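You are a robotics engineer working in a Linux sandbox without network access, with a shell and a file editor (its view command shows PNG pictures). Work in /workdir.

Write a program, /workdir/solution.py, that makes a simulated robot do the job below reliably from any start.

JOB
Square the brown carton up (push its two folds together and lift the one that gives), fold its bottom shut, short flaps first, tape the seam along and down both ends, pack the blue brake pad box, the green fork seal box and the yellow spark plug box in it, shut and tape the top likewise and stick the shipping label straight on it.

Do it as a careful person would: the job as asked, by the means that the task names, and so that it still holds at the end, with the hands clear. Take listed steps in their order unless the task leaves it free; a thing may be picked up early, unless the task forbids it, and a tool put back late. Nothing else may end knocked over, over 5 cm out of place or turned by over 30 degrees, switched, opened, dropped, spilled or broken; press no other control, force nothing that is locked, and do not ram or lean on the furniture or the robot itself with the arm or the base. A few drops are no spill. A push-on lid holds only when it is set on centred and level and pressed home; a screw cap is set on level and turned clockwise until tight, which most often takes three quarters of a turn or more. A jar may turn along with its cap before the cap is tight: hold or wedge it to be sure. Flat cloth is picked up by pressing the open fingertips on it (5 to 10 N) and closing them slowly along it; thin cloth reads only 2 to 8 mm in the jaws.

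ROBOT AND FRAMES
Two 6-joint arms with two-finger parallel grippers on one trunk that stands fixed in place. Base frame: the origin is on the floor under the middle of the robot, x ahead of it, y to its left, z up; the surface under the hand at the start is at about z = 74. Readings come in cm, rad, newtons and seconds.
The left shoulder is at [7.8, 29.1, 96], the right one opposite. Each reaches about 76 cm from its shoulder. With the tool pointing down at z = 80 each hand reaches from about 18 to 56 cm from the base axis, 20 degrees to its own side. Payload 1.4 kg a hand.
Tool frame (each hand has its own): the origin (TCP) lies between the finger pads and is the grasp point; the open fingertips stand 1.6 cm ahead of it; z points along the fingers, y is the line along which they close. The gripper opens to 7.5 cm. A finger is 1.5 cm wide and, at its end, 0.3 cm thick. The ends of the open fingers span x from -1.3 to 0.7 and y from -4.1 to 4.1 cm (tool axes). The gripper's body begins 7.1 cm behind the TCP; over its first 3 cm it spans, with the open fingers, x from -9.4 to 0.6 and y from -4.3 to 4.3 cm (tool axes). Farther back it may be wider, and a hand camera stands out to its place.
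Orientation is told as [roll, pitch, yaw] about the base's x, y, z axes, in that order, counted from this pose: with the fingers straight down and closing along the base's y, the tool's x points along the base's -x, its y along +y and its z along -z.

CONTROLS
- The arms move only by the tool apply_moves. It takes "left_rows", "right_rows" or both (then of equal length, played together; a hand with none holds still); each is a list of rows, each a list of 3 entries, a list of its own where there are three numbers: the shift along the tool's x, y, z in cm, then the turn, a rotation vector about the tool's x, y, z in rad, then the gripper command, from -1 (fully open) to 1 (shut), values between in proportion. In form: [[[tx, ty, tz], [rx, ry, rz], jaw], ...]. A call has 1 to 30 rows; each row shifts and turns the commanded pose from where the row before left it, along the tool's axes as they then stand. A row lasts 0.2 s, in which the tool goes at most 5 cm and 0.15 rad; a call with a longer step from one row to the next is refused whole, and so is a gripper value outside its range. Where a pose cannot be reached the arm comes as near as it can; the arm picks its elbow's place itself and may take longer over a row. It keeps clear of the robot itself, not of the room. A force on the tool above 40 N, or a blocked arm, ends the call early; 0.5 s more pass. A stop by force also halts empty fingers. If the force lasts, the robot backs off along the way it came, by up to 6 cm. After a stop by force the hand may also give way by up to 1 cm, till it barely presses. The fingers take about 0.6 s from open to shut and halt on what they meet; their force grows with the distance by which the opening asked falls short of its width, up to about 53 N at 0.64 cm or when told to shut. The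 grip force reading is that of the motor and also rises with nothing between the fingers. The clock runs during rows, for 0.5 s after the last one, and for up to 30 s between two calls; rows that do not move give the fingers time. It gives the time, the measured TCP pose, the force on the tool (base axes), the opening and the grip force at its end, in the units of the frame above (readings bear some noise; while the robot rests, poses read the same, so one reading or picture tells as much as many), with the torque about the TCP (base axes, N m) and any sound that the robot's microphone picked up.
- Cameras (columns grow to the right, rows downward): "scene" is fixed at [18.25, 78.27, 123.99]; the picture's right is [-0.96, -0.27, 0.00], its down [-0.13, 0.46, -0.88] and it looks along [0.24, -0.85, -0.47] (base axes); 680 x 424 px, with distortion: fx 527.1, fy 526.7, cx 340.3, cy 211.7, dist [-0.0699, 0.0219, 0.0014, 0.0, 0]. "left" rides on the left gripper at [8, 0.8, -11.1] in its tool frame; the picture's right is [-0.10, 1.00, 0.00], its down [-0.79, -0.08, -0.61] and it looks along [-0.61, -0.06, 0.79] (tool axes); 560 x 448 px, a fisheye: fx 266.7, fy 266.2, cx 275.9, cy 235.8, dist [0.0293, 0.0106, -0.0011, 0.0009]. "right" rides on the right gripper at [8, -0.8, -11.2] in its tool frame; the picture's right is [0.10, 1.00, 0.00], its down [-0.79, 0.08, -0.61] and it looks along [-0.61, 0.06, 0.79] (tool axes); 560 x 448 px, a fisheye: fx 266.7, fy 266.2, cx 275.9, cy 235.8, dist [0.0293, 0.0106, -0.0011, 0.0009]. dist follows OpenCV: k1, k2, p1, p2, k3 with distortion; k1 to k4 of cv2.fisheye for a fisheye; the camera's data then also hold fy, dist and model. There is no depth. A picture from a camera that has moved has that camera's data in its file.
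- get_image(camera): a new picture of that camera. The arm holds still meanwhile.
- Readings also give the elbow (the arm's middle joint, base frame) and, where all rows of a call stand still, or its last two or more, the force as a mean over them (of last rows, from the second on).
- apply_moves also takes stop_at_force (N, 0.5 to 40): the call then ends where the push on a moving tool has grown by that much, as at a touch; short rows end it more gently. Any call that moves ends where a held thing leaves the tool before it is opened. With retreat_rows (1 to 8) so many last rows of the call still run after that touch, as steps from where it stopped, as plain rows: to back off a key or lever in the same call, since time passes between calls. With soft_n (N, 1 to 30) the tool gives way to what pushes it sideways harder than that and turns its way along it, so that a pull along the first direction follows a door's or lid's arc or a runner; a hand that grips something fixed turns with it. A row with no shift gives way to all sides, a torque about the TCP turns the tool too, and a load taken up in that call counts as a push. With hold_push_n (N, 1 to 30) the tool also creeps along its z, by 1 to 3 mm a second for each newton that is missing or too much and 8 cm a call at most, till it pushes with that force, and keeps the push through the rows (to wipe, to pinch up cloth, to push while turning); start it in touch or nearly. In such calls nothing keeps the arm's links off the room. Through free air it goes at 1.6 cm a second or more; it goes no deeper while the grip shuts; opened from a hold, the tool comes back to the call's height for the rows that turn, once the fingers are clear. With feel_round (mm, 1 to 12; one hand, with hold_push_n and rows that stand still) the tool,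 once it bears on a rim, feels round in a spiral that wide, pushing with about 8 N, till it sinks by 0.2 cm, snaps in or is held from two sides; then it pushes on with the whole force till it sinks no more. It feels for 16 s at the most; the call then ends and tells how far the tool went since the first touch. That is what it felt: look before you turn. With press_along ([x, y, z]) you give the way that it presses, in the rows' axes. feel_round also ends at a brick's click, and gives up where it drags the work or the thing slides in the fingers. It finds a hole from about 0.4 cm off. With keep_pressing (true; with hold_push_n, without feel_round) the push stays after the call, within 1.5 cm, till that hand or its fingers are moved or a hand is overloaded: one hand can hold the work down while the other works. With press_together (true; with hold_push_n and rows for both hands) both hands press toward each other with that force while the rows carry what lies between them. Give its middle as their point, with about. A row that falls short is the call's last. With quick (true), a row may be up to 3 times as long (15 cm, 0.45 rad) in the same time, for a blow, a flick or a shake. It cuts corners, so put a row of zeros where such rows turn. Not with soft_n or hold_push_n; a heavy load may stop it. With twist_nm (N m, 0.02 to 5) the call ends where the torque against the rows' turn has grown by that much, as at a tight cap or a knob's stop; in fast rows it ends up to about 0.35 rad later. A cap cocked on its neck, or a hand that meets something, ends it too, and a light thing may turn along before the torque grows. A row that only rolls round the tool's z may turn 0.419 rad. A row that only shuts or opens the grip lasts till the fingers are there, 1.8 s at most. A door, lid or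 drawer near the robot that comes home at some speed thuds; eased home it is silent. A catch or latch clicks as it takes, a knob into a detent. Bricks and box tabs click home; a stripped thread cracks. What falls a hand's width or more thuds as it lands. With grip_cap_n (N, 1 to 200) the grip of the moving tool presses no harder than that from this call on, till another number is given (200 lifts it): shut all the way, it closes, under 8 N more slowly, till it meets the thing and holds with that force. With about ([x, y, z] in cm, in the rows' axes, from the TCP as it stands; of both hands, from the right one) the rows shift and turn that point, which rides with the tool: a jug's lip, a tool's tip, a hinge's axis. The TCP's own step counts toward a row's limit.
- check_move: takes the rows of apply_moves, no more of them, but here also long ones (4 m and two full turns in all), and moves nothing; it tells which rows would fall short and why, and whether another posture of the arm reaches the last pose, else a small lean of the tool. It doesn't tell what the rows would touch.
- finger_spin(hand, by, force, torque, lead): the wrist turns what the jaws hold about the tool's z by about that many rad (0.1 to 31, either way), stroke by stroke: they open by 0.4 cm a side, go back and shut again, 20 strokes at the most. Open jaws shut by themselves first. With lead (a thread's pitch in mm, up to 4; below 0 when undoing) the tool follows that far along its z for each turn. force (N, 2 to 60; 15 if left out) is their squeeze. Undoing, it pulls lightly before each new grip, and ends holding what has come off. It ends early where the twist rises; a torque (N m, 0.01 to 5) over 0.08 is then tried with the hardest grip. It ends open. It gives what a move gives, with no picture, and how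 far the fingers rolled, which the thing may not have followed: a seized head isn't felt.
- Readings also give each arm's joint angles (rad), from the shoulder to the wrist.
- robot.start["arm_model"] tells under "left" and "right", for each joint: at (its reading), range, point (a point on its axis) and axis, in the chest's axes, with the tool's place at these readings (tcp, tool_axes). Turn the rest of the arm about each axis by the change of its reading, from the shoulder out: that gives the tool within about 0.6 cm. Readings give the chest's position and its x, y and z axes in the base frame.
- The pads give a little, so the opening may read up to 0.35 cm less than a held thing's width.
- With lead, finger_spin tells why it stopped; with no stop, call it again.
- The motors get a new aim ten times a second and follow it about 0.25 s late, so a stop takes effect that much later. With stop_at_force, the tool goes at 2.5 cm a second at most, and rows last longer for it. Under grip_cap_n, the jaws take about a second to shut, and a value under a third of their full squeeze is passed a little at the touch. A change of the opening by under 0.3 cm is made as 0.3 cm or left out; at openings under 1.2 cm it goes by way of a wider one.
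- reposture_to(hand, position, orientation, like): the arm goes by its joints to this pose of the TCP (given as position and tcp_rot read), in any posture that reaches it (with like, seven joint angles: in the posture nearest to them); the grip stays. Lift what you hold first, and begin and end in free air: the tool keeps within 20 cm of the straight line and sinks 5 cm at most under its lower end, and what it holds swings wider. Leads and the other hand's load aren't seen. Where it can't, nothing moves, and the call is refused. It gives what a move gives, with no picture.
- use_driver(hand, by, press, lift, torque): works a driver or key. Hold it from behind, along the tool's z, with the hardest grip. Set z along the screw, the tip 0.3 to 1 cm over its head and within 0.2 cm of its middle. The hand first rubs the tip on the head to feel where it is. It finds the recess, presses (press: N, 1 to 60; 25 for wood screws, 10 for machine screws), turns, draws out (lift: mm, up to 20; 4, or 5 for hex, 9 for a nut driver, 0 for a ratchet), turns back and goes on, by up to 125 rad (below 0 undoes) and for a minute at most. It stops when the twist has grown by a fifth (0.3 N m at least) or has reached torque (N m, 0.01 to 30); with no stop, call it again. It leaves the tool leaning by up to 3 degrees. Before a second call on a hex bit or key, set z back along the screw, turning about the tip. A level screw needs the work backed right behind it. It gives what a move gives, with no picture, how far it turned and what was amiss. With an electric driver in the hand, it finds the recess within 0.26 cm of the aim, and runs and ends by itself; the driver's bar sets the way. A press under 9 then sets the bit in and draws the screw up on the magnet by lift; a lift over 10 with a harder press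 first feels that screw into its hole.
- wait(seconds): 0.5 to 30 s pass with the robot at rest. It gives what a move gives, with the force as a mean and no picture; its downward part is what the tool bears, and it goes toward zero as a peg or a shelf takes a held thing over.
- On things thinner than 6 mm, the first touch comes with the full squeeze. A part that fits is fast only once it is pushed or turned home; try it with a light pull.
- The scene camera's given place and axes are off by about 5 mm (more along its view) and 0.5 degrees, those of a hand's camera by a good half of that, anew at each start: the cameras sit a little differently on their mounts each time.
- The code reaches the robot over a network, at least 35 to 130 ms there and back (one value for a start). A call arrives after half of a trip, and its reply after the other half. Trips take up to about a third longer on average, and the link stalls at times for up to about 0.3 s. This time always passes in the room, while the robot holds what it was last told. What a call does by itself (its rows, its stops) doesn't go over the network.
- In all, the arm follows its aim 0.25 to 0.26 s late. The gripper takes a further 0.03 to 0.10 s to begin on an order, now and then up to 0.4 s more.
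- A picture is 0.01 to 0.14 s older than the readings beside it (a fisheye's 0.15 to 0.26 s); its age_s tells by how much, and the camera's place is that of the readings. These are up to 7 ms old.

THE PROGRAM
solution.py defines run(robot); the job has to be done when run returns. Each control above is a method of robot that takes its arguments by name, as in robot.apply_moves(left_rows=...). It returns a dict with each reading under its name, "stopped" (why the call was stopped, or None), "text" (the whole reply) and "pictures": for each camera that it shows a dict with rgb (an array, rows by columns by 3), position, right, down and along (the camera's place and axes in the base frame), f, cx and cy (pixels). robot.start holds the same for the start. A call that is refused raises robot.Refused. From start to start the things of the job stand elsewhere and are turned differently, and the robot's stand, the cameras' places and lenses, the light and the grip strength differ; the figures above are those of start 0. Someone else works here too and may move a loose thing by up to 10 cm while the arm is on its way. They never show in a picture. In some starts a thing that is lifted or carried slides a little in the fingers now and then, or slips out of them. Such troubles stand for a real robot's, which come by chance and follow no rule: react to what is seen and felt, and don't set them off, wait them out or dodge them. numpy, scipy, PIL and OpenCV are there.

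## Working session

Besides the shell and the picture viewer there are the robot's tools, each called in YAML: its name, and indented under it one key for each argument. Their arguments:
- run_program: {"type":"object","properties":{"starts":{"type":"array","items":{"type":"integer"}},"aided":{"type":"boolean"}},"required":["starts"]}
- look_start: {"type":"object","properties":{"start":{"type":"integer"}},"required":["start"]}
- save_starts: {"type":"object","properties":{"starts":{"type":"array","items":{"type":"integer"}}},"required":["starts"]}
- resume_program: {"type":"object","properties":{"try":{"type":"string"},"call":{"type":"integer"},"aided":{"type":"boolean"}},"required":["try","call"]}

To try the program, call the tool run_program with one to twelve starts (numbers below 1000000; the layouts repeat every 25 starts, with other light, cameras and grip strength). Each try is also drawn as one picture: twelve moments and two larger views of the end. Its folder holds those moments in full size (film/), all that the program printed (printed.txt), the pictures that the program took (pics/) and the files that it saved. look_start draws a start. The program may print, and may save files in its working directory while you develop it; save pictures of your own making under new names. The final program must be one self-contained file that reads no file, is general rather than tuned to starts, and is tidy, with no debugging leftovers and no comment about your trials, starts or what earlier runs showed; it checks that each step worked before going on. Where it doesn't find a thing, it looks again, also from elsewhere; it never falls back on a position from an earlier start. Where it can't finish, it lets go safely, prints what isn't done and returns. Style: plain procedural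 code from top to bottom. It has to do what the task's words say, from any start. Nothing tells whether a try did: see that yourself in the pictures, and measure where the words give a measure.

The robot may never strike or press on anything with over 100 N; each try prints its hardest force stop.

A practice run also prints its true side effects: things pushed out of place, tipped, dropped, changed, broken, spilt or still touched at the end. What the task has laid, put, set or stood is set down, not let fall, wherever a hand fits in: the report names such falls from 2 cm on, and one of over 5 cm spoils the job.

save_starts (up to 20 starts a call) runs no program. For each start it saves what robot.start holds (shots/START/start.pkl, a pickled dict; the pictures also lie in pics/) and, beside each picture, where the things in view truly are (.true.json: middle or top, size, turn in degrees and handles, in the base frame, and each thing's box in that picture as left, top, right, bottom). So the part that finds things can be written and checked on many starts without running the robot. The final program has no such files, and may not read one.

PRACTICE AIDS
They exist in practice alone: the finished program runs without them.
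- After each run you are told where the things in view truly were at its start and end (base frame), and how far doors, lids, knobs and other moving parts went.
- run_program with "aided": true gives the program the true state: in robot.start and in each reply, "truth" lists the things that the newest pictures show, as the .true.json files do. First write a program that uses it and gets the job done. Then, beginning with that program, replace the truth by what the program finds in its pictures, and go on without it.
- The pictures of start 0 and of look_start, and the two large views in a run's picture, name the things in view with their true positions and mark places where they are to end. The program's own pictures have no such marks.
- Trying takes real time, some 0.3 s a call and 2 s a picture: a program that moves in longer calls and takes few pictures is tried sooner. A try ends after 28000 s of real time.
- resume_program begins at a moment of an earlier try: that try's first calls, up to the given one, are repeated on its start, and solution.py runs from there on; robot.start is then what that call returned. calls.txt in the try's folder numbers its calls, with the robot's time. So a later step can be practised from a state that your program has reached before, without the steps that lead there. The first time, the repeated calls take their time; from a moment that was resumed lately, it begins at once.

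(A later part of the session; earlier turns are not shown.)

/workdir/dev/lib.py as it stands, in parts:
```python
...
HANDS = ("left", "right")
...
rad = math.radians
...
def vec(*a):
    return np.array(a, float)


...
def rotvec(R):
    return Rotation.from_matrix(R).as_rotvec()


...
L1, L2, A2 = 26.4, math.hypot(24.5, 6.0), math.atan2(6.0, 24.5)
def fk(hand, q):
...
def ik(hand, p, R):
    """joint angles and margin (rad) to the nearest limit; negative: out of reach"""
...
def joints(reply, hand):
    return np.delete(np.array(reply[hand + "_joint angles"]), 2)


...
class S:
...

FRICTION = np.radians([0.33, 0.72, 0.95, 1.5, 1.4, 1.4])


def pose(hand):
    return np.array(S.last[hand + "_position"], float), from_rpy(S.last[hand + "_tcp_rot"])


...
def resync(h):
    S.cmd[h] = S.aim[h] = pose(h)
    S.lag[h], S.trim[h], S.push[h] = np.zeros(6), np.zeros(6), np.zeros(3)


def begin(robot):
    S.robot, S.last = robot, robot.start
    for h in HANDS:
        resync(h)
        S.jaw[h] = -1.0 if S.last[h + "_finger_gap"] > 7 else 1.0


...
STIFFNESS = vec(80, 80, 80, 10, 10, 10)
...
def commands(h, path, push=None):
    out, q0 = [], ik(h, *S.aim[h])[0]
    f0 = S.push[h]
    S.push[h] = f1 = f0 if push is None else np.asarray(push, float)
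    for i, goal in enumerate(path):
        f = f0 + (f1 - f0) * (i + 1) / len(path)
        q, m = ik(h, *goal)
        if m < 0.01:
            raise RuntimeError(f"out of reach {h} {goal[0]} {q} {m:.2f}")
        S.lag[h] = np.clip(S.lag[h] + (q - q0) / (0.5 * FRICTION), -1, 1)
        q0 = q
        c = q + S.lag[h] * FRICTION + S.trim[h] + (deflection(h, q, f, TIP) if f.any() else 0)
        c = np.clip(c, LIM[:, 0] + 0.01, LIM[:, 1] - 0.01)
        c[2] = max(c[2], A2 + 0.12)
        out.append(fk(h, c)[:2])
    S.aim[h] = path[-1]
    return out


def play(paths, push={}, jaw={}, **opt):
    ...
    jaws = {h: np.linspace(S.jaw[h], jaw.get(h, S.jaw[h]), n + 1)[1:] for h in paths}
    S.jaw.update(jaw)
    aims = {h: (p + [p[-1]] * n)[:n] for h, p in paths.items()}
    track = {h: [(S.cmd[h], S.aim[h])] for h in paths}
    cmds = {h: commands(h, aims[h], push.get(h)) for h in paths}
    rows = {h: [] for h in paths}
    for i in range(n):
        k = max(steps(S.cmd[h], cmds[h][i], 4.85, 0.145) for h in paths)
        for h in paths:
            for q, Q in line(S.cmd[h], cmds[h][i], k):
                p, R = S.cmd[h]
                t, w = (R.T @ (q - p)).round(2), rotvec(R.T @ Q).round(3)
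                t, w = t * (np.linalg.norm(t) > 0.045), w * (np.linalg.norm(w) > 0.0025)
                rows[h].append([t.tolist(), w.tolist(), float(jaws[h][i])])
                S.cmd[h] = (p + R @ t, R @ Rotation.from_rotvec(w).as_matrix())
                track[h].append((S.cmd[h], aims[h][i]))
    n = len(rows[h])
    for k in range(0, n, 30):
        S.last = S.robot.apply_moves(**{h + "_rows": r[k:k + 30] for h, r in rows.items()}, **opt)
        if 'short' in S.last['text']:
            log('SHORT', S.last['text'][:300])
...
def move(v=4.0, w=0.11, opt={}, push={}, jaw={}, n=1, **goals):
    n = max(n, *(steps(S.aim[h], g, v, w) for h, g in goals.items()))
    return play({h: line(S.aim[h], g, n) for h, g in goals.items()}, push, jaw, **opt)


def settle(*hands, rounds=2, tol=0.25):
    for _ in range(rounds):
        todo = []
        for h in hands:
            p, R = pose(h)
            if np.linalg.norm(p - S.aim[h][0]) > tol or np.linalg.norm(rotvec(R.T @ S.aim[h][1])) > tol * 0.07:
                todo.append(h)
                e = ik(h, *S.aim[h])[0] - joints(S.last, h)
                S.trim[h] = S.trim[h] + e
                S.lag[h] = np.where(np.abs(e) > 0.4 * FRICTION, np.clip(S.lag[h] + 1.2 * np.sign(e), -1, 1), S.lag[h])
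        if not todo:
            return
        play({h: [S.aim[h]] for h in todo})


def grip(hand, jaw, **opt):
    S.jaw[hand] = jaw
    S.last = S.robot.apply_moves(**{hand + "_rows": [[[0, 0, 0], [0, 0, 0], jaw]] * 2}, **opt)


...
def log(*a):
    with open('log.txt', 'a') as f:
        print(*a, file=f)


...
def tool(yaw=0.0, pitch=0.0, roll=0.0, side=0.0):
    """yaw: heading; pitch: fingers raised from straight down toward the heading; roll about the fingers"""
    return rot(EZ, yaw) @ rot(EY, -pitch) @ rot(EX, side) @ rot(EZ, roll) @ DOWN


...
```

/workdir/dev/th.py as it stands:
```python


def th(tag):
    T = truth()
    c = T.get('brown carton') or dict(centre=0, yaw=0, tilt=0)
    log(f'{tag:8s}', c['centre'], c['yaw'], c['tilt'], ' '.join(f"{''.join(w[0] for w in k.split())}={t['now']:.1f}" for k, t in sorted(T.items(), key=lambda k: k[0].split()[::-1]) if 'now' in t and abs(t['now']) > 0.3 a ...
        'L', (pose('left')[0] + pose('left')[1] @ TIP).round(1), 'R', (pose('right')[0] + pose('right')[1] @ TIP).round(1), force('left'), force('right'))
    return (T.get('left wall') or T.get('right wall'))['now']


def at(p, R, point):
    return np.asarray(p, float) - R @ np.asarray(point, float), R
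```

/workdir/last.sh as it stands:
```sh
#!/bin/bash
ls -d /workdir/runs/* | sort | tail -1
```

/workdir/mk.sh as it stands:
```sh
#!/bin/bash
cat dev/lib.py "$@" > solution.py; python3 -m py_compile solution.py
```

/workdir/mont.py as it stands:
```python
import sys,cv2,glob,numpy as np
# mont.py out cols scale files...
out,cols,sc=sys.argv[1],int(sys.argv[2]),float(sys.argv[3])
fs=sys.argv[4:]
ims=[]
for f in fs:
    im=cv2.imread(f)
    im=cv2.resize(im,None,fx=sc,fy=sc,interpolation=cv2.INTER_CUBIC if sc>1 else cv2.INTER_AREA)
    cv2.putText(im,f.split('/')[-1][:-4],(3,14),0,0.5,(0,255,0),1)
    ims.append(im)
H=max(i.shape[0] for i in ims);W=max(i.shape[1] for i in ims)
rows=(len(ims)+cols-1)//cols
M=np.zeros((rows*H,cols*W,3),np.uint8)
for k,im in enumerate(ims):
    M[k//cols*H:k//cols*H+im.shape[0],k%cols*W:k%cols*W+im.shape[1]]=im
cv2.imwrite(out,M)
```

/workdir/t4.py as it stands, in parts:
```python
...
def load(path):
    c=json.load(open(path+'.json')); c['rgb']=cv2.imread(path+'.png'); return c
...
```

run_program:
  starts: [9,30,57]

```text
start 9: the program ran to its end; ended at 151 s after 80 calls; force stops 0; side effects: none; picture: runs/023_start9/film.png
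truly, at the start (base frame, cm): brown carton middle [48.0, -12.0, 74.2], turned -90.0 degrees; blue brake pad box middle [41.7, 22.9, 75.8], turned 3.0 degrees; brown carton inside top [43.5, -12.0, 81.8], turned -90.0 degrees; green fork seal box middle [42.2, 8.1, 75.7], turned 2.0 degrees; yellow spark plug box middle [42.5, 15.5, 75.7], turned 4.0 degrees; shipping label middle [58.4, 17.4, 81.5], turned -93.0 degrees; brown carton left bottom flap middle [39.5, -8.5, 74.8], turned to 0.0 degrees (shut 90.0, open 0.0); brown carton front bottom flap middle [39.1, -12.0, 74.2], turned to 0.0 degrees (shut 90.0, open 0.0); brown carton back bottom flap middle [39.1, -27.0, 75.1], turned to 0.0 degrees (shut 90.0, open 0.0); brown carton left wall middle [48.0, -8.5, 74.8], turned to 2.0 degrees (shut 90.0, open 0.0); brown carton back wall middle [48.0, -27.0, 75.1], turned to 178.0 degrees (shut 90.0, open 0.0); brown carton left top flap middle [56.5, -8.5, 74.8], turned to 0.0 degrees (shut 90.0, open 0.0); brown carton front top flap middle [56.9, -12.0, 74.2], turned to 0.0 degrees (shut 90.0, open 0.0); brown carton back top flap middle [56.9, -27.0, 75.1], turned to 0.0 degrees (shut 90.0, open 0.0); orange spares tray middle [42.1, 15.5, 74.7], turned -87.0 degrees
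truly, at the end (base frame, cm): brown carton middle [48.0, -12.0, 74.2], turned -90.0 degrees; blue brake pad box middle [41.7, 22.9, 75.8], turned 3.0 degrees; brown carton inside top [43.5, -12.0, 81.8], turned -90.0 degrees; green fork seal box middle [42.2, 8.1, 75.7], turned 2.0 degrees; yellow spark plug box middle [42.5, 15.5, 75.7], turned 4.0 degrees; shipping label middle [58.4, 17.4, 81.5], turned -93.0 degrees; brown carton back bottom flap middle [39.1, -27.0, 75.1], turned to 0.0 degrees (shut 90.0, open 0.0); label feeder middle [61.0, 17.2, 77.7], turned -93.0 degrees; brown carton back wall middle [48.0, -27.0, 75.1], turned to 178.0 degrees (shut 90.0, open 0.0); orange spares tray middle [42.1, 15.5, 74.7], turned -87.0 degrees; brown carton front bottom flap middle [39.1, -12.0, 74.2], turned to 0.0 degrees (shut 90.0, open 0.0); brown carton left bottom flap middle [39.5, -8.5, 74.8], turned to 0.0 degrees (shut 90.0, open 0.0); brown carton back top flap middle [56.9, -27.0, 75.1], turned to 0.0 degrees (shut 90.0, open 0.0); brown carton left wall middle [48.0, -8.5, 74.8], turned to 2.0 degrees (shut 90.0, open 0.0); red tape gun middle [53.4, -44.7, 76.9], turned -4.0 degrees; brown carton front top flap middle [56.9, -12.0, 74.2], turned to 0.0 degrees (shut 90.0, open 0.0)
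truly, parts that move: brown carton left bottom flap turns from 90 (shut) to 0 (open) degrees: 0 at the start, 0 to 0 on the way, 0 at the end; brown carton front bottom flap turns from 90 (shut) to 0 (open) degrees: 0 at the start, 0 to 0 on the way, 0 at the end; brown carton back bottom flap turns from 90 (shut) to 0 (open) degrees: 0 at the start, 0 to 0 on the way, 0 at the end; brown carton left wall turns from 90 (shut) to 0 (open) degrees: 2 at the start, 2 to 2 on the way, 2 at the end; brown carton back wall turns from 90 (shut) to 0 (open) degrees: 178 at the start, 178 to 178 on the way, 178 at the end; brown carton left top flap turns from 90 (shut) to 0 (open) degrees: 0 at the start, 0 to 0 on the way, 0 at the end; brown carton front top flap turns from 90 (shut) to 0 (open) degrees: 0 at the start, 0 to 0 on the way, 0 at the end; brown carton back top flap turns from 90 (shut) to 0 (open) degrees: 0 at the start, 0 to 0 on the way, 0 at the end

start 30: the program ran to its end; ended at 150 s after 80 calls; force stops 0; side effects: none; picture: runs/023_start30/film.png
truly, at the start (base frame, cm): blue brake pad box middle [38.1, 10.8, 75.8], turned -5.0 degrees; brown carton inside top [38.5, -22.0, 81.8], turned -90.0 degrees; green fork seal box middle [36.4, -4.0, 75.7], turned -6.0 degrees; yellow spark plug box middle [37.8, 3.3, 75.7], turned -4.0 degrees; shipping label middle [54.1, -2.1, 81.5], turned -100.0 degrees; orange spares tray middle [37.4, 3.3, 74.7], turned -95.0 degrees; brown carton left bottom flap middle [34.5, -18.5, 74.8], turned to 0.0 degrees (shut 90.0, open 0.0); brown carton front bottom flap middle [34.1, -22.0, 74.2], turned to 0.0 degrees (shut 90.0, open 0.0); brown carton back bottom flap middle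 [34.1, -37.0, 75.1], turned to 0.0 degrees (shut 90.0, open 0.0); brown carton left wall middle [43.0, -18.5, 74.8], turned to 2.0 degrees (shut 90.0, open 0.0); brown carton back wall middle [43.0, -37.0, 75.1], turned to 178.0 degrees (shut 90.0, open 0.0); brown carton left top flap middle [51.5, -18.5, 74.8], turned to 0.0 degrees (shut 90.0, open 0.0); brown carton front top flap middle [51.9, -22.0, 74.2], turned to 0.0 degrees (shut 90.0, open 0.0); brown carton back top flap middle [51.9, -37.0, 75.1], turned to 0.0 degrees (shut 90.0, open 0.0); label feeder middle [56.6, -2.5, 77.7], turned -100.0 degrees
truly, at the end (base frame, cm): blue brake pad box middle [38.1, 10.8, 75.8], turned -5.0 degrees; brown carton inside top [38.5, -22.0, 81.8], turned -90.0 degrees; green fork seal box middle [36.4, -4.0, 75.7], turned -6.0 degrees; yellow spark plug box middle [37.8, 3.3, 75.7], turned -4.0 degrees; shipping label middle [54.1, -2.1, 81.5], turned -100.0 degrees; brown carton back bottom flap middle [34.1, -37.0, 75.1], turned to 0.0 degrees (shut 90.0, open 0.0); brown carton front bottom flap middle [34.1, -22.0, 74.2], turned to 0.0 degrees (shut 90.0, open 0.0); brown carton left bottom flap middle [34.5, -18.5, 74.8], turned to 0.0 degrees (shut 90.0, open 0.0); brown carton back wall middle [43.0, -37.0, 75.1], turned to 178.0 degrees (shut 90.0, open 0.0); brown carton left wall middle [43.0, -18.5, 74.8], turned to 2.0 degrees (shut 90.0, open 0.0); brown carton back top flap middle [51.9, -37.0, 75.1], turned to 0.0 degrees (shut 90.0, open 0.0); brown carton front top flap middle [51.9, -22.0, 74.2], turned to 0.0 degrees (shut 90.0, open 0.0); brown carton left top flap middle [51.5, -18.5, 74.8], turned to 0.0 degrees (shut 90.0, open 0.0);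 orange spares tray middle [37.4, 3.3, 74.7], turned -95.0 degrees; label feeder middle [56.6, -2.5, 77.7], turned -100.0 degrees
truly, parts that move: brown carton left bottom flap turns from 90 (shut) to 0 (open) degrees: 0 at the start, 0 to 0 on the way, 0 at the end; brown carton front bottom flap turns from 90 (shut) to 0 (open) degrees: 0 at the start, 0 to 0 on the way, 0 at the end; brown carton back bottom flap turns from 90 (shut) to 0 (open) degrees: 0 at the start, 0 to 0 on the way, 0 at the end; brown carton left wall turns from 90 (shut) to 0 (open) degrees: 2 at the start, 2 to 2 on the way, 2 at the end; brown carton back wall turns from 90 (shut) to 0 (open) degrees: 178 at the start, 178 to 178 on the way, 178 at the end; brown carton left top flap turns from 90 (shut) to 0 (open) degrees: 0 at the start, 0 to 0 on the way, 0 at the end; brown carton front top flap turns from 90 (shut) to 0 (open) degrees: 0 at the start, 0 to 0 on the way, 0 at the end; brown carton back top flap turns from 90 (shut) to 0 (open) degrees: 0 at the start, 0 to 0 on the way, 0 at the end

start 57: the program ran to its end; ended at 153 s after 80 calls; force stops 0; side effects: none; picture: runs/023_start57/film.png
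truly, at the start (base frame, cm): brown carton middle [53.0, -17.0, 74.2], turned -90.0 degrees; blue brake pad box middle [45.7, 26.5, 75.8], turned 6.0 degrees; brown carton inside top [48.5, -17.0, 81.8], turned -90.0 degrees; green fork seal box middle [46.9, 11.7, 75.7], turned 5.0 degrees; yellow spark plug box middle [46.8, 19.1, 75.7], turned 7.0 degrees; shipping label middle [63.1, 6.1, 81.5], turned -107.0 degrees; brown carton left bottom flap middle [44.5, -13.5, 74.8], turned to 0.0 degrees (shut 90.0, open 0.0); brown carton front bottom flap middle [44.1, -17.0, 74.2], turned to 0.0 degrees (shut 90.0, open 0.0); brown carton left wall middle [53.0, -13.5, 74.8], turned to 2.0 degrees (shut 90.0, open 0.0); brown carton back bottom flap middle [44.1, -32.0, 75.1], turned to 0.0 degrees (shut 90.0, open 0.0); brown carton right bottom flap middle [44.5, -35.5, 74.4], turned to -0.0 degrees (shut 90.0, open 0.0); brown carton back wall middle [53.0, -32.0, 75.1], turned to 178.0 degrees (shut 90.0, open 0.0); brown carton left top flap middle [61.5, -13.5, 74.8], turned to 0.0 degrees (shut 90.0, open 0.0); brown carton front top flap middle [61.9, -17.0, 74.2], turned to 0.0 degrees (shut 90.0, open 0.0); brown carton right wall middle [53.0, -35.5, 74.4], turned to 2.0 degrees (shut 90.0, open 0.0); orange spares tray middle [46.4, 19.1, 74.7], turned -84.0 degrees
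truly, at the end (base frame, cm): brown carton middle [53.0, -17.0, 74.2], turned -90.0 degrees; blue brake pad box middle [45.7, 26.5, 75.8], turned 6.0 degrees; brown carton inside top [48.5, -17.0, 81.8], turned -90.0 degrees; green fork seal box middle [46.9, 11.7, 75.7], turned 5.0 degrees; yellow spark plug box middle [46.8, 19.1, 75.7], turned 7.0 degrees; shipping label middle [63.1, 6.1, 81.5], turned -107.0 degrees; orange spares tray middle [46.4, 19.1, 74.7], turned -84.0 degrees; brown carton back bottom flap middle [44.1, -32.0, 75.1], turned to 0.0 degrees (shut 90.0, open 0.0); brown carton right bottom flap middle [44.5, -35.5, 74.4], turned to -0.0 degrees (shut 90.0, open 0.0); brown carton front bottom flap middle [44.1, -17.0, 74.2], turned to 0.0 degrees (shut 90.0, open 0.0); brown carton left bottom flap middle [44.5, -13.5, 74.8], turned to 0.0 degrees (shut 90.0, open 0.0); brown carton back wall middle [53.0, -32.0, 75.1], turned to 178.0 degrees (shut 90.0, open 0.0); brown carton right wall middle [53.0, -35.5, 74.4], turned to 2.0 degrees (shut 90.0, open 0.0); brown carton left wall middle [53.0, -13.5, 74.8], turned to 2.0 degrees (shut 90.0, open 0.0); brown carton back top flap middle [61.9, -32.0, 75.1], turned to 0.0 degrees (shut 90.0, open 0.0); label feeder middle [65.6, 5.3, 77.7], turned -107.0 degrees
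truly, parts that move: brown carton left bottom flap turns from 90 (shut) to 0 (open) degrees: 0 at the start, 0 to 0 on the way, 0 at the end; brown carton front bottom flap turns from 90 (shut) to 0 (open) degrees: 0 at the start, 0 to 0 on the way, 0 at the end; brown carton left wall turns from 90 (shut) to 0 (open) degrees: 2 at the start, 2 to 2 on the way, 2 at the end; brown carton back bottom flap turns from 90 (shut) to 0 (open) degrees: 0 at the start, 0 to 0 on the way, 0 at the end; brown carton right bottom flap turns from 90 (shut) to 0 (open) degrees: -0 at the start, -0 to -0 on the way, -0 at the end; brown carton back wall turns from 90 (shut) to 0 (open) degrees: 178 at the start, 178 to 178 on the way, 178 at the end; brown carton left top flap turns from 90 (shut) to 0 (open) degrees: 0 at the start, 0 to 0 on the way, 0 at the end; brown carton front top flap turns from 90 (shut) to 0 (open) degrees: 0 at the start, 0 to 0 on the way, 0 at the end
```

```bash
cd /workdir; cat > t7.py <<'EOF'
import pickle, numpy as np, sys
sys.path.insert(0,'dev')
from lib import *
for st in (9,30,57):
    D=pickle.load(open(f'runs/023_start{st}/data.pkl','rb'))
    for h in HANDS:
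        d=[x for x in D if x[0]==h]
        qc=np.degrees([x[2] for x in d]); qm=np.degrees([x[3] for x in d]); kind=[x[1] for x in d]
        e=qc-qm
        dq=np.diff(qm,axis=0,prepend=qm[:1]); dc=np.diff(qc,axis=0,prepend=qc[:1])
        out=[]
        for j in range(6):
            m=(np.abs(dq[:,j])>0.5)&np.array([k.startswith('near') for k in kind])
            s=np.sign(dq[m,j]); A=np.column_stack([s,np.ones(m.sum())])
            c,*_=np.linalg.lstsq(A,e[m,j],rcond=None)
            out.append(f'{c[0]:.2f}{c[1]:+.2f}({np.std(e[m,j]-A@c):.2f})')
        print(st,h[0],' '.join(out))
        if st==9 and h=='left':
            for i in range(22): print(kind[i].ljust(6),qm[i].round(0),dq[i].round(1),e[i].round(2))
EOF
python3 t7.py
```

```text
9 l 0.34-0.05(0.24) 0.76-0.02(0.37) 0.73-0.23(0.35) 0.79+0.13(0.33) 0.84-0.08(0.35) 0.79-0.14(0.35)
far    [ -7.  -3. 116.  43.  80. -49.] [0. 0. 0. 0. 0. 0.] [ 0.27 -1.55  0.92 -1.11 -0.56 -0.92]
near2  [ -6.  -3. 114.  43.  80. -48.] [ 1.3  0.  -2.1 -0.3 -0.3  0.9] [ 0.26 -0.72 -0.92  1.38 -0.92  0.7 ]
near2  [ -5.  -5. 117.  44.  82. -52.] [ 0.8 -2.2  2.6  1.   2.3 -3.2] [ 0.4  -1.26  0.82  0.82  0.84 -1.18]
near8  [ -5.  -7. 117.  45.  82. -48.] [ 0.1 -1.4 -0.1  0.9  0.2  3.5] [ 0.24 -0.98 -0.29  0.66  0.06  0.99]
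near2  [-10.  -1. 121.  41.  79. -50.] [-4.9  5.2  4.  -3.8 -2.9 -1.4] [-0.43  0.31  0.04 -0.91 -1.12 -1.04]
near2  [ -6.  -3. 116.  44.  76. -49.] [ 4.4 -1.1 -5.   2.4 -2.8  0.1] [-0.06 -0.94 -1.2   2.   -0.98 -0.18]
near8  [ -7.  -6. 120.  45.  76. -48.] [-1.2 -4.   4.6  1.5 -0.3  1.2] [-0.44 -0.81  0.6   0.53 -0.42  0.56]
near2  [-10.  -6. 121.  44.  80. -51.] [-3.3  0.6  0.1 -1.1  3.9 -2.6] [-0.17  0.93  0.13 -0.9   0.89 -0.92]
near2  [ -7.  -3. 117.  44.  78. -49.] [ 3.6  2.4 -3.3  0.3 -1.8  2. ] [ 0.78  0.76 -0.48  0.6  -0.59  1.47]
wait   [ -6.  -3. 117.  45.  78. -48.] [ 0.1  0.1 -0.1  0.5 -0.2  0.5] [ 0.67  0.65 -0.42  0.08 -0.36  0.96]
far    [ -8.   3.  99.  64.  81. -24.] [ -1.5   6.4 -18.3  19.    3.3  24.4] [-0.32  0.93 -1.37  1.31  0.34  0.86]
near8  [ -9.   3.  98.  64.  80. -26.] [-0.6  0.1 -0.4  0.5 -1.1 -1.9] [-0.67 -0.58  0.59 -0.65 -0.94 -1.06]
near8  [ -5.   2. 100.  64.  83. -23.] [ 3.6 -1.2  1.1  0.1  2.9  3. ] [ 0.35 -0.84  0.09  1.17  0.63  0.81]
near8  [ -9.   2. 100.  65.  79. -22.] [-4.2 -0.3 -0.1  0.6 -4.4  1.1] [-0.41 -0.86  0.24  0.88 -0.91  0.48]
near8  [ -9.   5. 100.  68.  79. -20.] [-0.1  3.1  0.3  2.8  0.6  2. ] [ 0.05  0.89 -1.18  0.78  0.66  0.61]
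near8  [ -9.   5. 100.  67.  85. -20.] [-0.1  0.3  0.6 -0.9  5.6  0. ] [-0.29  0.61  0.94 -0.73  0.72 -0.21]
near2  [-10.   5. 100.  69.  81. -25.] [-0.4 -0.1 -0.1  1.8 -3.5 -5.1] [-0.65 -0.76 -0.72  0.44 -1.04 -1.22]
near2  [ -8.   3. 101.  65.  79. -21.] [ 1.6 -1.5  0.5 -3.7 -2.4  3.3] [ 0.13 -0.85  0.77 -1.02 -0.77  1.  ]
near8  [ -8.   5. 101.  63.  80. -21.] [ 0.   1.4 -0.2 -1.6  1.3  0.4] [ 0.16  0.96 -1.44 -0.23  0.7  -0.87]
wait   [ -8.   5. 101.  63.  80. -21.] [ 0.   0.   0.   0.   0.1 -0.1] [ 0.16  0.96 -1.44 -0.23  0.59 -0.75]
far    [  9.   3. 101.  48. 112.  50.] [ 17.3  -2.    0.7 -15.5  31.6  71.6] [ 0.53  1.3  -1.83  0.67  1.37  1.93]
near2  [  7.   4. 101.  51. 112.  52.] [-1.7  1.  -0.3  2.8 -0.1  2.1] [-0.27  0.67 -0.65  0.64 -0.89  0.66]
9 r 0.37-0.12(0.20) 0.89-0.03(0.30) 0.83-0.24(0.34) 0.71+0.07(0.43) 1.02-0.31(0.39) 0.78-0.22(0.33)
30 l 0.39+0.02(0.13) 0.73-0.01(0.35) 0.87-0.11(0.22) 0.85-0.06(0.33) 0.94+0.10(0.36) 0.76+0.03(0.35)
30 r 0.22-0.05(0.14) 0.90-0.12(0.24) 0.81-0.08(0.21) 0.82-0.12(0.29) 1.00-0.25(0.38) 0.65-0.07(0.29)
57 l 0.38+0.05(0.23) 0.83-0.00(0.34) 0.74-0.20(0.31) 0.77+0.02(0.42) 0.83+0.01(0.26) 0.85-0.13(0.36)
57 r 0.29-0.09(0.14) 0.89-0.11(0.26) 0.73-0.14(0.35) 0.90+0.02(0.43) 0.89-0.25(0.29) 0.77-0.16(0.28)
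```

```bash
cd /workdir; cat > t7.py <<'EOF'
import pickle, numpy as np, sys
sys.path.insert(0,'dev')
from lib import *
def jac(h,q):
    p,R,_=fk(h,q); J=[]
    for d in 1e-5*np.eye(6):
        p2,R2,_=fk(h,q+d); J.append(np.r_[(p2-p)/100,rotvec(R2@R.T)]/1e-5)
    return np.array(J)
for st in (9,30,57):
    D=pickle.load(open(f'runs/023_start{st}/data.pkl','rb'))
    for h in HANDS:
        d=[x for x in D if x[0]==h]
        qc=np.degrees([x[2] for x in d]); qm=np.degrees([x[3] for x in d]); kind=[x[1] for x in d]
        e=qc-qm
        e2=np.degrees([-jac(h,x[3])@np.r_[x[4],x[5]]/STIFFNESS for x in d])
        dq=np.diff(qm,axis=0,prepend=qm[:1]); dc=np.diff(qc,axis=0,prepend=qc[:1])
        print(st,h[0],'e-e2',(e-e2).mean(0),(e-e2).std(0))
        for kk in ('near2','near8'):
          out=[]
          for j in range(6):
            m=(np.abs(dq[:,j])>0.5)&np.array([k==kk for k in kind])
            s=np.sign(dq[m,j]); A=np.column_stack([s,np.ones(m.sum())])
            c,*_=np.linalg.lstsq(A,e2[m,j],rcond=None)
            out.append(f'{c[0]:.2f}{c[1]:+.2f}({np.std(e2[m,j]-A@c):.2f})')
          print('   ',kk,' '.join(out))
        if st==9 and h=='left':
            for i in range(14): print(kind[i].ljust(6),dq[i].round(1),e[i].round(2),e2[i].round(2))
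EOF
python3 t7.py
```

```text
9 l e-e2 [-0.04 -0.02 -0.21  0.68 -0.04 -0.07] [0.35 0.97 0.46 3.34 0.98 0.75]
    near2 0.10+0.06(0.16) -0.02+0.07(0.23) 0.49-0.01(0.24) -0.08-0.02(2.81) 0.30-0.16(0.72) 0.18+0.08(0.38)
    near8 0.12+0.02(0.21) -0.03-0.08(0.29) 0.48-0.07(0.34) 1.17-0.40(2.93) 0.03+0.13(0.73) 0.34-0.09(0.27)
far    [0. 0. 0. 0. 0. 0.] [ 0.27 -1.55  0.92 -1.11 -0.56 -0.92] [-0.01  0.22  0.8   4.23 -0.06  0.34]
near2  [ 1.3  0.  -2.1 -0.3 -0.3  0.9] [ 0.26 -0.72 -0.92  1.38 -0.92  0.7 ] [ 0.2  -0.29 -0.44 -1.26 -0.97  0.18]
near2  [ 0.8 -2.2  2.6  1.   2.3 -3.2] [ 0.4  -1.26  0.82  0.82  0.84 -1.18] [ 0.23  0.15  0.6   3.44 -0.8   0.61]
near8  [ 0.1 -1.4 -0.1  0.9  0.2  3.5] [ 0.24 -0.98 -0.29  0.66  0.06  0.99] [-0.04 -0.39 -0.42 -0.37  0.21  0.22]
near2  [-4.9  5.2  4.  -3.8 -2.9 -1.4] [-0.43  0.31  0.04 -0.91 -1.12 -1.04] [-0.01  0.45  0.5   0.87  0.03 -0.24]
near2  [ 4.4 -1.1 -5.   2.4 -2.8  0.1] [-0.06 -0.94 -1.2   2.   -0.98 -0.18] [ 0.05 -0.04  0.04  0.63 -0.36  0.09]
near8  [-1.2 -4.   4.6  1.5 -0.3  1.2] [-0.44 -0.81  0.6   0.53 -0.42  0.56] [-0.22  0.09  0.62  4.08  0.93  0.56]
near2  [-3.3  0.6  0.1 -1.1  3.9 -2.6] [-0.17  0.93  0.13 -0.9   0.89 -0.92] [-0.16  0.31  0.22 -0.63  0.89 -0.42]
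near2  [ 3.6  2.4 -3.3  0.3 -1.8  2. ] [ 0.78  0.76 -0.48  0.6  -0.59  1.47] [ 0.07 -0.22 -0.62 -3.17 -0.6  -0.27]
wait   [ 0.1  0.1 -0.1  0.5 -0.2  0.5] [ 0.67  0.65 -0.42  0.08 -0.36  0.96] [ 0.1  -0.35 -0.76 -2.99 -0.7   0.07]
far    [ -1.5   6.4 -18.3  19.    3.3  24.4] [-0.32  0.93 -1.37  1.31  0.34  0.86] [-0.01 -0.28 -0.85 -4.53  0.16 -0.19]
near8  [-0.6  0.1 -0.4  0.5 -1.1 -1.9] [-0.67 -0.58  0.59 -0.65 -0.94 -1.06] [-0.2  -0.01  0.02  0.03  0.63 -0.39]
near8  [ 3.6 -1.2  1.1  0.1  2.9  3. ] [ 0.35 -0.84  0.09  1.17  0.63  0.81] [-0.01  0.15  0.52  3.01  0.14  0.36]
near8  [-4.2 -0.3 -0.1  0.6 -4.4  1.1] [-0.41 -0.86  0.24  0.88 -0.91  0.48] [ 0.    0.15  0.66  4.32 -0.18  0.39]
9 r e-e2 [-0.06  0.05 -0.17  0.37 -0.19 -0.21] [0.41 0.98 0.51 3.13 1.29 0.79]
    near2 0.05-0.05(0.24) 0.01-0.01(0.22) 0.50-0.06(0.23) 0.12+0.30(2.64) 0.06+0.08(0.74) 0.34-0.03(0.32)
    near8 0.05+0.04(0.26) 0.05-0.13(0.26) 0.47-0.06(0.29) 0.10-0.41(3.03) 0.25-0.10(0.81) 0.17+0.01(0.36)
30 l e-e2 [ 0.03  0.03 -0.13  0.23  0.07  0.03] [0.32 0.92 0.41 3.27 1.13 0.77]
    near2 0.15-0.02(0.18) -0.05+0.01(0.24) 0.48+0.01(0.22) -0.43-0.73(2.67) 0.38+0.02(0.69) 0.19+0.00(0.38)
    near8 0.15+0.00(0.15) -0.00-0.08(0.26) 0.58+0.02(0.30) 1.08+0.36(2.83) 0.02+0.11(0.91) 0.33+0.02(0.39)
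30 r e-e2 [-0.03 -0.12 -0.02 -0.13 -0.18 -0.11] [0.32 0.98 0.47 3.39 1.28 0.7 ]
    near2 0.00-0.01(0.25) -0.02-0.04(0.21) 0.49-0.08(0.37) 0.15-0.25(3.47) 0.02-0.22(0.55) 0.28-0.02(0.36)
    near8 -0.01+0.01(0.21) 0.03-0.05(0.32) 0.58-0.03(0.26) 0.56+0.59(2.62) 0.03+0.09(0.59) 0.08+0.04(0.35)
57 l e-e2 [ 0.02  0.01 -0.21  0.27  0.03 -0.06] [0.37 0.97 0.41 3.32 1.07 0.76]
    near2 0.17+0.04(0.20) -0.04+0.06(0.24) 0.55+0.02(0.28) -0.13+0.02(2.79) 0.30-0.13(0.69) 0.24+0.06(0.35)
    near8 0.16-0.00(0.17) 0.01-0.05(0.26) 0.52-0.03(0.28) 1.34+0.18(2.59) -0.00-0.08(0.83) 0.25-0.06(0.40)
57 r e-e2 [-0.11 -0.09 -0.1   0.05 -0.07 -0.23] [0.35 0.97 0.49 3.11 1.22 0.82]
    near2 0.02-0.02(0.23) 0.01-0.08(0.23) 0.38-0.01(0.25) 0.45-0.13(2.54) -0.03-0.10(0.83) 0.28-0.02(0.29)
    near8 0.02+0.10(0.24) 0.04-0.05(0.20) 0.48-0.02(0.28) 0.53-0.02(2.95) 0.15-0.13(0.62) 0.07+0.12(0.33)
```

```bash
cd /workdir; cat > t7.py <<'EOF'
import pickle, numpy as np, sys
sys.path.insert(0,'dev')
from lib import *
E={k:[[] for _ in range(6)] for k in ('near2','near8','far')}
W=[]
for st in (9,30,57):
    D=pickle.load(open(f'runs/023_start{st}/data.pkl','rb'))
    for h in HANDS:
        d=[x for x in D if x[0]==h]
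        qc=np.degrees([x[2] for x in d]); qm=np.degrees([x[3] for x in d]); kind=[x[1] for x in d]
        e=qc-qm
        dq=np.diff(qm,axis=0,prepend=qm[:1])
        for i,k in enumerate(kind):
            if k=='wait': W.append(np.abs(dq[i])); continue
            for j in range(6):
                if abs(dq[i,j])>0.5: E[k][j].append((e[i,j]*np.sign(dq[i,j]),dq[i,j],qm[i,1]))
for k in E:
    for j in range(6):
        a=np.array(E[k][j]); 
        print(k,j,len(a),np.percentile(a[:,0],[5,25,50,75,95]),'pos/neg',np.median(a[a[:,1]>0,0]).round(2),np.median(a[a[:,1]<0,0]).round(2),'corr size',np.corrcoef(a[:,0],np.abs(a[:,1]))[0,1].round(2),'corr q1',np.corrcoef(a[:,0],a[:,2])[0,1].round(2))
print(np.percentile(W,[50,75,95],axis=0))
EOF
python3 t7.py
```

```text
near2 0 175 [-0.04  0.16  0.29  0.42  0.67] pos/neg 0.29 0.31 corr size -0.21 corr q1 -0.26
near2 1 112 [0.25 0.58 0.79 0.96 1.23] pos/neg 0.71 0.83 corr size -0.45 corr q1 0.49
near2 2 107 [0.1  0.46 0.69 0.93 1.46] pos/neg 0.58 0.85 corr size -0.14 corr q1 -0.15
near2 3 140 [0.11 0.67 0.88 1.11 1.53] pos/neg 0.95 0.85 corr size 0.38 corr q1 -0.13
near2 4 155 [0.44 0.84 1.04 1.23 1.47] pos/neg 0.99 1.13 corr size 0.27 corr q1 0.0
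near2 5 147 [0.46 0.73 0.93 1.12 1.41] pos/neg 0.87 0.98 corr size 0.32 corr q1 -0.1
near8 0 135 [0.06 0.24 0.37 0.48 0.68] pos/neg 0.29 0.44 corr size -0.11 corr q1 -0.04
near8 1 127 [0.35 0.68 0.92 1.1  1.44] pos/neg 0.84 0.98 corr size -0.11 corr q1 0.74
near8 2 144 [0.29 0.59 0.84 1.05 1.26] pos/neg 0.67 1.03 corr size 0.07 corr q1 -0.11
near8 3 130 [0.32 0.59 0.77 0.93 1.22] pos/neg 0.78 0.75 corr size 0.27 corr q1 -0.2
near8 4 123 [0.05 0.6  0.81 0.98 1.48] pos/neg 0.68 0.95 corr size 0.43 corr q1 0.09
near8 5 143 [0.13 0.45 0.61 0.81 0.99] pos/neg 0.51 0.78 corr size 0.31 corr q1 -0.04
far 0 42 [0.03 0.27 0.41 0.51 0.64] pos/neg 0.31 0.44 corr size -0.4 corr q1 -0.06
far 1 42 [-0.74  0.71  0.93  1.19  1.38] pos/neg 0.95 0.92 corr size 0.37 corr q1 0.36
far 2 41 [-1.09 -0.52  0.85  1.19  1.4 ] pos/neg 0.8 1.12 corr size 0.49 corr q1 -0.1
far 3 39 [-0.68  0.35  1.06  1.49  2.22] pos/neg 0.9 1.23 corr size 0.23 corr q1 -0.2
far 4 42 [-1.07  0.71  1.29  1.51  1.96] pos/neg 1.07 1.44 corr size 0.59 corr q1 0.21
far 5 42 [0.25 0.97 1.26 1.68 1.95] pos/neg 1.01 1.62 corr size 0.61 corr q1 0.09
[[0.   0.   0.03 0.06 0.   0.11]
 [0.   0.   0.11 0.13 0.11 0.42]
 [0.11 0.15 0.15 0.48 0.21 0.69]]
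```

```bash
cd /workdir; cat > t7.py <<'EOF'
import pickle, numpy as np, sys
sys.path.insert(0,'dev')
from lib import *
def loads(h,q):
    def height(q):
        p,R,pts=fk(h,q)
        hand=p+R@vec(-3,0,-11)
        return 1.5*(pts[0][2]+pts[1][2])/2+1.0*(pts[1][2]+pts[2][2])/2+0.5*pts[2][2]+0.4*pts[3][2]+0.75*hand[2]
    return np.array([(height(q+d)-height(q))/1e-4 for d in 1e-4*np.eye(6)])*0.0981
rows=[[] for _ in range(6)]
for a,st in enumerate((9,30,57)):
    D=pickle.load(open(f'runs/023_start{st}/data.pkl','rb'))
    for b,h in enumerate(HANDS):
        d=[x for x in D if x[0]==h]
        qc=np.degrees([x[2] for x in d]); qm=np.degrees([x[3] for x in d]); kind=[x[1] for x in d]
        e=qc-qm
        dq=np.diff(qm,axis=0,prepend=qm[:1])
        for i,k in enumerate(kind):
            if k!='near8': continue
            L=loads(h,d[i][3])
            for j in range(6):
                if abs(dq[i,j])>0.5: rows[j].append((e[i,j],np.sign(dq[i,j]),L[j],dq[i,j],2*a+b,i))
for j in range(6):
    a=np.array(rows[j]); e,s,L,dq,g,i=a.T
    A=np.column_stack([s,s*np.abs(L),L,np.ones(len(s)),dq])
    if j==0: A[:,1:3]=0
    c,*_=np.linalg.lstsq(A,e,rcond=None); r=e-A@c
    print(j,'load',L.min().round(1),L.max().round(1),c.round(3),'sd',r.std().round(2),'group fr',[round(float((r*s)[g==k].mean()),2) for k in range(6)],'off',[round(float(r[g==k].mean()),2) for k in range(6)])
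    if j in (0,3): print([(int(ii),round(float(x),2)) for ii,x in zip(i[g==0],r[g==0])])
EOF
python3 t7.py
```

```text
0 load -0.0 0.0 [ 0.41 -0.    0.   -0.08 -0.01] sd 0.17 group fr [-0.01, 0.01, 0.05, -0.14, 0.11, -0.04] off [0.07, -0.12, 0.08, -0.06, 0.09, -0.06]
[(6, 0.04), (11, -0.18), (12, 0.06), (13, 0.04), (24, 0.07), (27, -0.06), (31, 0.03), (32, 0.26), (38, 0.01), (42, 0.02), (43, 0.21), (48, 0.38), (51, 0.17), (56, 0.0), (58, 0.14), (61, 0.1), (63, -0.26), (65, -0.13), (66, 0.19), (71, 0.25), (72, 0.04), (73, 0.18)]
1 load -10.6 -1.8 [ 0.3   0.11 -0.   -0.11 -0.01] sd 0.19 group fr [0.01, 0.03, -0.08, 0.02, -0.0, 0.02] off [0.06, 0.02, -0.02, -0.07, 0.04, -0.04]
2 load -6.0 -5.1 [-0.01  0.14 -0.01 -0.25  0.01] sd 0.26 group fr [-0.09, -0.08, 0.1, 0.08, -0.01, 0.01] off [-0.12, 0.01, 0.03, 0.13, -0.05, 0.01]
3 load -0.8 0.1 [ 0.4   0.58 -0.05 -0.02  0.07] sd 0.26 group fr [-0.01, -0.09, 0.01, -0.02, 0.03, 0.08] off [0.1, 0.1, -0.09, -0.12, -0.06, 0.06]
[(3, -0.07), (6, -0.2), (13, 0.32), (14, 0.16), (15, -0.21), (18, 0.38), (31, -0.1), (32, 0.3), (34, 0.03), (42, 0.07), (43, 0.37), (48, 0.39), (54, -0.32), (56, -0.04), (58, 0.15), (62, 0.25), (66, 0.1), (71, -0.09), (72, 0.34), (74, -0.04), (78, 0.37)]
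4 load -0.3 0.3 [ 0.51  0.42  0.93 -0.16  0.07] sd 0.35 group fr [-0.01, 0.09, 0.01, 0.03, -0.07, -0.04] off [0.08, -0.13, 0.2, -0.2, 0.11, -0.11]
5 load -0.1 0.1 [ 0.45  0.59 -1.18 -0.14  0.07] sd 0.27 group fr [0.02, -0.03, 0.03, -0.12, 0.09, 0.03] off [0.02, -0.14, 0.13, -0.02, 0.03, -0.01]
```

```bash
cd /workdir; python3 - <<'EOF'
s=open('dev/lib.py').read()
s=s.replace('''FRICTION = np.radians([0.33, 0.72, 0.95, 1.5, 1.4, 1.4])
''','''def friction(q):
    """how far each joint trails its aim; it grows with the weight that the joint bears"""
    fore = math.sin(q[1] + q[2] - A2)
    hand = math.sin(q[1] + q[2] + q[3] - math.pi)
    return np.radians([0.38, 0.3 + 0.11 * abs(6.2 * math.sin(q[1]) + 5.2 * fore - 1.1 * hand), 0.8, 0.6 + 0.5 * abs(hand), 0.75, 0.65])


SAG = np.radians([0, -0.1, -0.2, 0, 0, 0])
''')
s=s.replace('''        S.lag[h] = np.clip(S.lag[h] + (q - q0) / (0.5 * FRICTION), -1, 1)
        q0 = q
        c = q + S.lag[h] * FRICTION + S.trim[h] +''','''        S.lag[h] = np.clip(S.lag[h] + (q - q0) / rad(0.25), -1, 1)
        S.trim[h] = S.trim[h] * np.exp(-np.abs(q - q0) / rad(8))
        q0 = q
        c = q + S.lag[h] * friction(q) + SAG + S.trim[h] +''')
a=s.index('def settle('); b=s.index('def grip(')
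s=s[:a]+'''def settle(*hands, rounds=3, tol=0.2):
    for _ in range(rounds):
        todo = []
        for h in hands:
            p, R = pose(h)
            if np.linalg.norm(p - S.aim[h][0]) > tol or np.linalg.norm(rotvec(R.T @ S.aim[h][1])) > tol * 0.1:
                todo.append(h)
                e = ik(h, *S.aim[h])[0] - joints(S.last, h)
                off = np.abs(e) > np.radians([0.12, 0.12, 0.15, 0.25, 0.25, 0.5])
                S.trim[h] = np.where(off & (S.lag[h] * np.sign(e) > 0.9), S.trim[h] + 0.8 * e, S.trim[h])
                S.lag[h] = np.where(off, np.sign(e), S.lag[h])
        if not todo:
            return
        play({h: [S.aim[h]] * 2 for h in todo})


'''+s[b:]
s=s.replace('''            for h in paths:
                i = min(range''','''            for h in paths:
                if "measured one" in S.last["stopped"]:
                    resync(h)
                    continue
                i = min(range''')
open('dev/lib.py','w').write(s)
EOF
cat > dev/sq.py <<'EOF'


def pt(h, point):
    p, R = pose(h)
    return p + R @ point


def square(xc, yc, over=(90,), left_open=False):
    S.jaw['left'] = -1 if left_open else 1
    S.jaw['right'] = 1
    RL = tool(25, 5, 0, -30)
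    PL = vec(0.6, 3.75 * left_open, 1.6)
    RR = lambda s: tool(-25, 5, 0, s)
    PR = vec(0.6, 0, 1.6)
    x = xc - 2
    s0 = -6
    move(left=at((x, yc+12.5, 84), RL, PL), right=at((x, yc-28, 84), RR(s0), PR))
    move(v=1.5, left=at((x, yc+12.5, 76), RL, PL), right=at((x, yc-28, 76), RR(s0), PR)); th('above')
    move(v=0.3, left=at((x, yc+12.5, 73.3), RL, PL), right=at((x, yc-28, 73.3), RR(s0), PR))
    zl, zr = pt('left', PL)[2], pt('right', PR)[2]
    log('table', pt('left', PL), pt('right', PR))
    move(v=0.4, left=at((x, yc+12.5, zl + 0.5), RL, PL), right=at((x, yc-28, zr + 0.45), RR(s0), PR)); settle('left', 'right')
    log('hover', pt('left', PL), pt('right', PR))
    move(v=0.4, left=at((x, yc+10.3, zl + 0.45), RL, PL)); th('lin')
    move(n=4, left=at((x, yc+10.2, zl - 0.2), RL, PL), push=dict(left=(0, 0, -5))); th('down')
    ya = pt('left', PL)[1]
    move(v=0.5, right=at((x, ya-37.3, zr + 0.6), RR(s0), PR)); th('in')
    for F, z in ((12, 0.8), (20, 1.3), (20, 2.8)):
        move(n=4, left=S.aim['left'], right=at((x, ya-37.2, zr + z), RR(s0), PR), push=dict(left=(0, -F * 0.8, -7), right=(0, F, 0.03 * F))); th('F')
    by = ya - 22
    arc = lambda a, r=15.0: at((x, by - r * math.cos(rad(a)) - 0.3 * math.sin(rad(a)), zr - 0.3 + r * math.sin(rad(a)) + 0.6 * (a > 95)), RR(min(50, s0 + (a - 14) * 0.5)), PR)
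    move(n=4, left=S.aim['left'], right=arc(18), push=dict(left=(0, -8, -6), right=(0, 8, 1)))
    if th('a18') < 5:
        return
    if left_open:
        move(n=8, left=at((x, ya, zl - 0.2), RL, PR), jaw=dict(left=1)); th('shut')
    def sweep(a0, a1):
        n = int(abs(a1 - a0) / 4) + 1
        play(dict(right=[arc(a) for a in np.linspace(a0, a1, n + 1)[1:]])); th('a%d' % a1)
    move(n=5, left=S.aim['left'], right=arc(30), push=dict(left=(0, -4, -5), right=(0, 4, 1))); th('a30')
    move(n=5, left=S.aim['left'], right=arc(45), push=dict(left=(0, -1, -5), right=(0, 1, 1))); th('a45')
    a = 45
    for b in over:
        sweep(a, b); a = b
EOF
cat > dev/e1.py <<'EOF'

def run(robot):
    begin(robot)
    square(48, -12, (60, 75, 90, 70, 50, 90, 105, 70, 50, 105, 120, 70))
    S.last = robot.wait(seconds=10); th('wait')
EOF
./mk.sh dev/th.py dev/sq.py dev/e1.py
```

```text
(no output)
```

run_program:
  starts: [9]
  aided: true

```text
start 9: the program ran to its end; ended at 31 s after 13 calls; force stops 0; side effects: pc carton is still touched; pc carton back is still touched; picture: runs/024_start9/film.png
truly, at the start (base frame, cm): brown carton middle [48.0, -12.0, 74.2], turned -90.0 degrees; blue brake pad box middle [41.7, 22.9, 75.8], turned 3.0 degrees; brown carton inside top [43.5, -12.0, 81.8], turned -90.0 degrees; green fork seal box middle [42.2, 8.1, 75.7], turned 2.0 degrees; yellow spark plug box middle [42.5, 15.5, 75.7], turned 4.0 degrees; shipping label middle [58.4, 17.4, 81.5], turned -93.0 degrees; brown carton left bottom flap middle [39.5, -8.5, 74.8], turned to 0.0 degrees (shut 90.0, open 0.0); brown carton front bottom flap middle [39.1, -12.0, 74.2], turned to 0.0 degrees (shut 90.0, open 0.0); brown carton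 back bottom flap middle [39.1, -27.0, 75.1], turned to 0.0 degrees (shut 90.0, open 0.0); brown carton left wall middle [48.0, -8.5, 74.8], turned to 2.0 degrees (shut 90.0, open 0.0); brown carton back wall middle [48.0, -27.0, 75.1], turned to 178.0 degrees (shut 90.0, open 0.0); brown carton left top flap middle [56.5, -8.5, 74.8], turned to 0.0 degrees (shut 90.0, open 0.0); brown carton front top flap middle [56.9, -12.0, 74.2], turned to 0.0 degrees (shut 90.0, open 0.0); brown carton back top flap middle [56.9, -27.0, 75.1], turned to 0.0 degrees (shut 90.0, open 0.0); orange spares tray middle [42.1, 15.5, 74.7], turned -87.0 degrees
truly, at the end (base frame, cm): brown carton middle [48.0, -11.5, 75.5], turned -90.0 degrees; blue brake pad box middle [41.7, 22.9, 75.8], turned 3.0 degrees; brown carton inside top [43.6, -10.6, 83.1], turned -90.0 degrees; green fork seal box middle [42.2, 8.1, 75.7], turned 2.0 degrees; yellow spark plug box middle [42.5, 15.5, 75.7], turned 4.0 degrees; shipping label middle [58.4, 17.4, 81.5], turned -93.0 degrees; brown carton left wall middle [48.0, -8.0, 75.7], turned to 2.0 degrees (shut 90.0, open 0.0); brown carton left bottom flap middle [39.5, -8.0, 75.7], turned to 0.0 degrees (shut 90.0, open 0.0); brown carton back wall middle [48.0, -26.3, 78.2], turned to 178.0 degrees (shut 90.0, open 0.0); red tape gun middle [53.4, -44.7, 76.9], turned -4.0 degrees; brown carton left top flap middle [56.5, -8.0, 75.7], turned to 0.0 degrees (shut 90.0, open 0.0); brown carton back bottom flap middle [39.1, -26.3, 78.2], turned to 0.0 degrees (shut 90.0, open 0.0); brown carton front bottom flap middle [39.1, -11.5, 75.5], turned to -0.0 degrees (shut 90.0, open 0.0); brown carton back top flap middle [56.9, -26.3, 78.2],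 turned to 0.0 degrees (shut 90.0, open 0.0); brown carton front top flap middle [56.9, -11.5, 75.5], turned to -0.0 degrees (shut 90.0, open 0.0); orange spares tray middle [42.1, 15.5, 74.7], turned -87.0 degrees
truly, parts that move: brown carton left bottom flap turns from 90 (shut) to 0 (open) degrees: 0 at the start, 0 to 0 on the way, 0 at the end; brown carton front bottom flap turns from 90 (shut) to 0 (open) degrees: 0 at the start, 0 to 0 on the way, -0 at the end; brown carton back bottom flap turns from 90 (shut) to 0 (open) degrees: 0 at the start, 0 to 0 on the way, 0 at the end; brown carton left wall turns from 90 (shut) to 0 (open) degrees: 2 at the start, 2 to 2 on the way, 2 at the end; brown carton back wall turns from 90 (shut) to 0 (open) degrees: 178 at the start, 178 to 178 on the way, 178 at the end; brown carton left top flap turns from 90 (shut) to 0 (open) degrees: 0 at the start, 0 to 0 on the way, 0 at the end; brown carton front top flap turns from 90 (shut) to 0 (open) degrees: 0 at the start, 0 to 0 on the way, -0 at the end; brown carton back top flap turns from 90 (shut) to 0 (open) degrees: 0 at the start, 0 to 0 on the way, 0 at the end
```

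```bash
cd /workdir; cat $(./last.sh)/log.txt
```

```text
above    [48.0, -12.0, 74.2] -90.0 0 lw=2.0 L [46.4  0.7 75.8] R [ 46.6 -40.7  76. ] [0.2 0.2 1.2] [-0.3 -0.1  0. ]
table [45.74  0.01 75.02] [ 46.08 -40.35  73.93]
hover [45.94  0.61 75.39] [ 46.03 -40.09  74.27]
lin      [48.0, -12.0, 74.2] -90.0 0 lw=2.0 L [46.9 -1.1 75.6] R [ 46.9 -40.5  74.4] [-3.3  2.1  1. ] [-0.5  0.  -0.9]
down     [48.0, -12.0, 74.2] -90.0 0 lw=2.0 L [46.8 -1.  75.1] R [ 46.9 -40.5  74.4] [-3.7  4.7  9.4] [-0.2 -0.1 -1.4]
in       [48.0, -12.0, 74.2] -90.0 0 lw=2.0 L [46.8 -1.  75.1] R [ 46.7 -39.2  74.5] [-4.1  4.4 10. ] [ 3.6 -0.2 -1.3]
F        [48.0, -11.6, 74.2] -90.0 0 lw=2.0 L [46.7 -1.4 75.2] R [ 46.5 -38.   74.6] [-4.3 12.7 11.4] [  2.  -11.2  -1.7]
F        [47.9, -11.6, 74.5] -91.0 1 lw=2.0 L [46.7 -1.7 75.4] R [ 46.2 -37.6  75.4] [-3.9 19.3 11. ] [ -0.2 -18.3  -1. ]
F        [47.9, -11.6, 75.0] -91.0 4 lw=2.0 L [46.7 -1.7 75.4] R [ 46.3 -37.5  77.2] [-2.9 18.5 11.1] [ -0.6 -16.3   0. ]
a18      [48.1, -11.5, 75.5] -90.0 7 lw=2.0 L [46.7 -1.4 75.3] R [ 46.9 -37.7  78.9] [-3.5 11.9 11.2] [ 3.7 -8.1 -0.3]
wait     [48.0, -11.5, 75.5] -90.0 7 lw=2.0 L [46.8 -1.4 75.2] R [ 46.7 -37.7  79. ] [-3.5 10.6  9.8] [ 2.6 -8.1  0. ]
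```

```bash
cd /workdir; d=$(./last.sh); ls $d/film; python3 mont.py v/a.png 2 1 $d/film/04* $d/film/06* $d/film/08* $d/film/11*
```

```text
00_0s.png
01_0s.png
02_5s.png
03_5s.png
04_11s.png
05_11s.png
06_16s.png
07_16s.png
08_31s.png
09_31s.png
10_31s.png
11_31s.png
```

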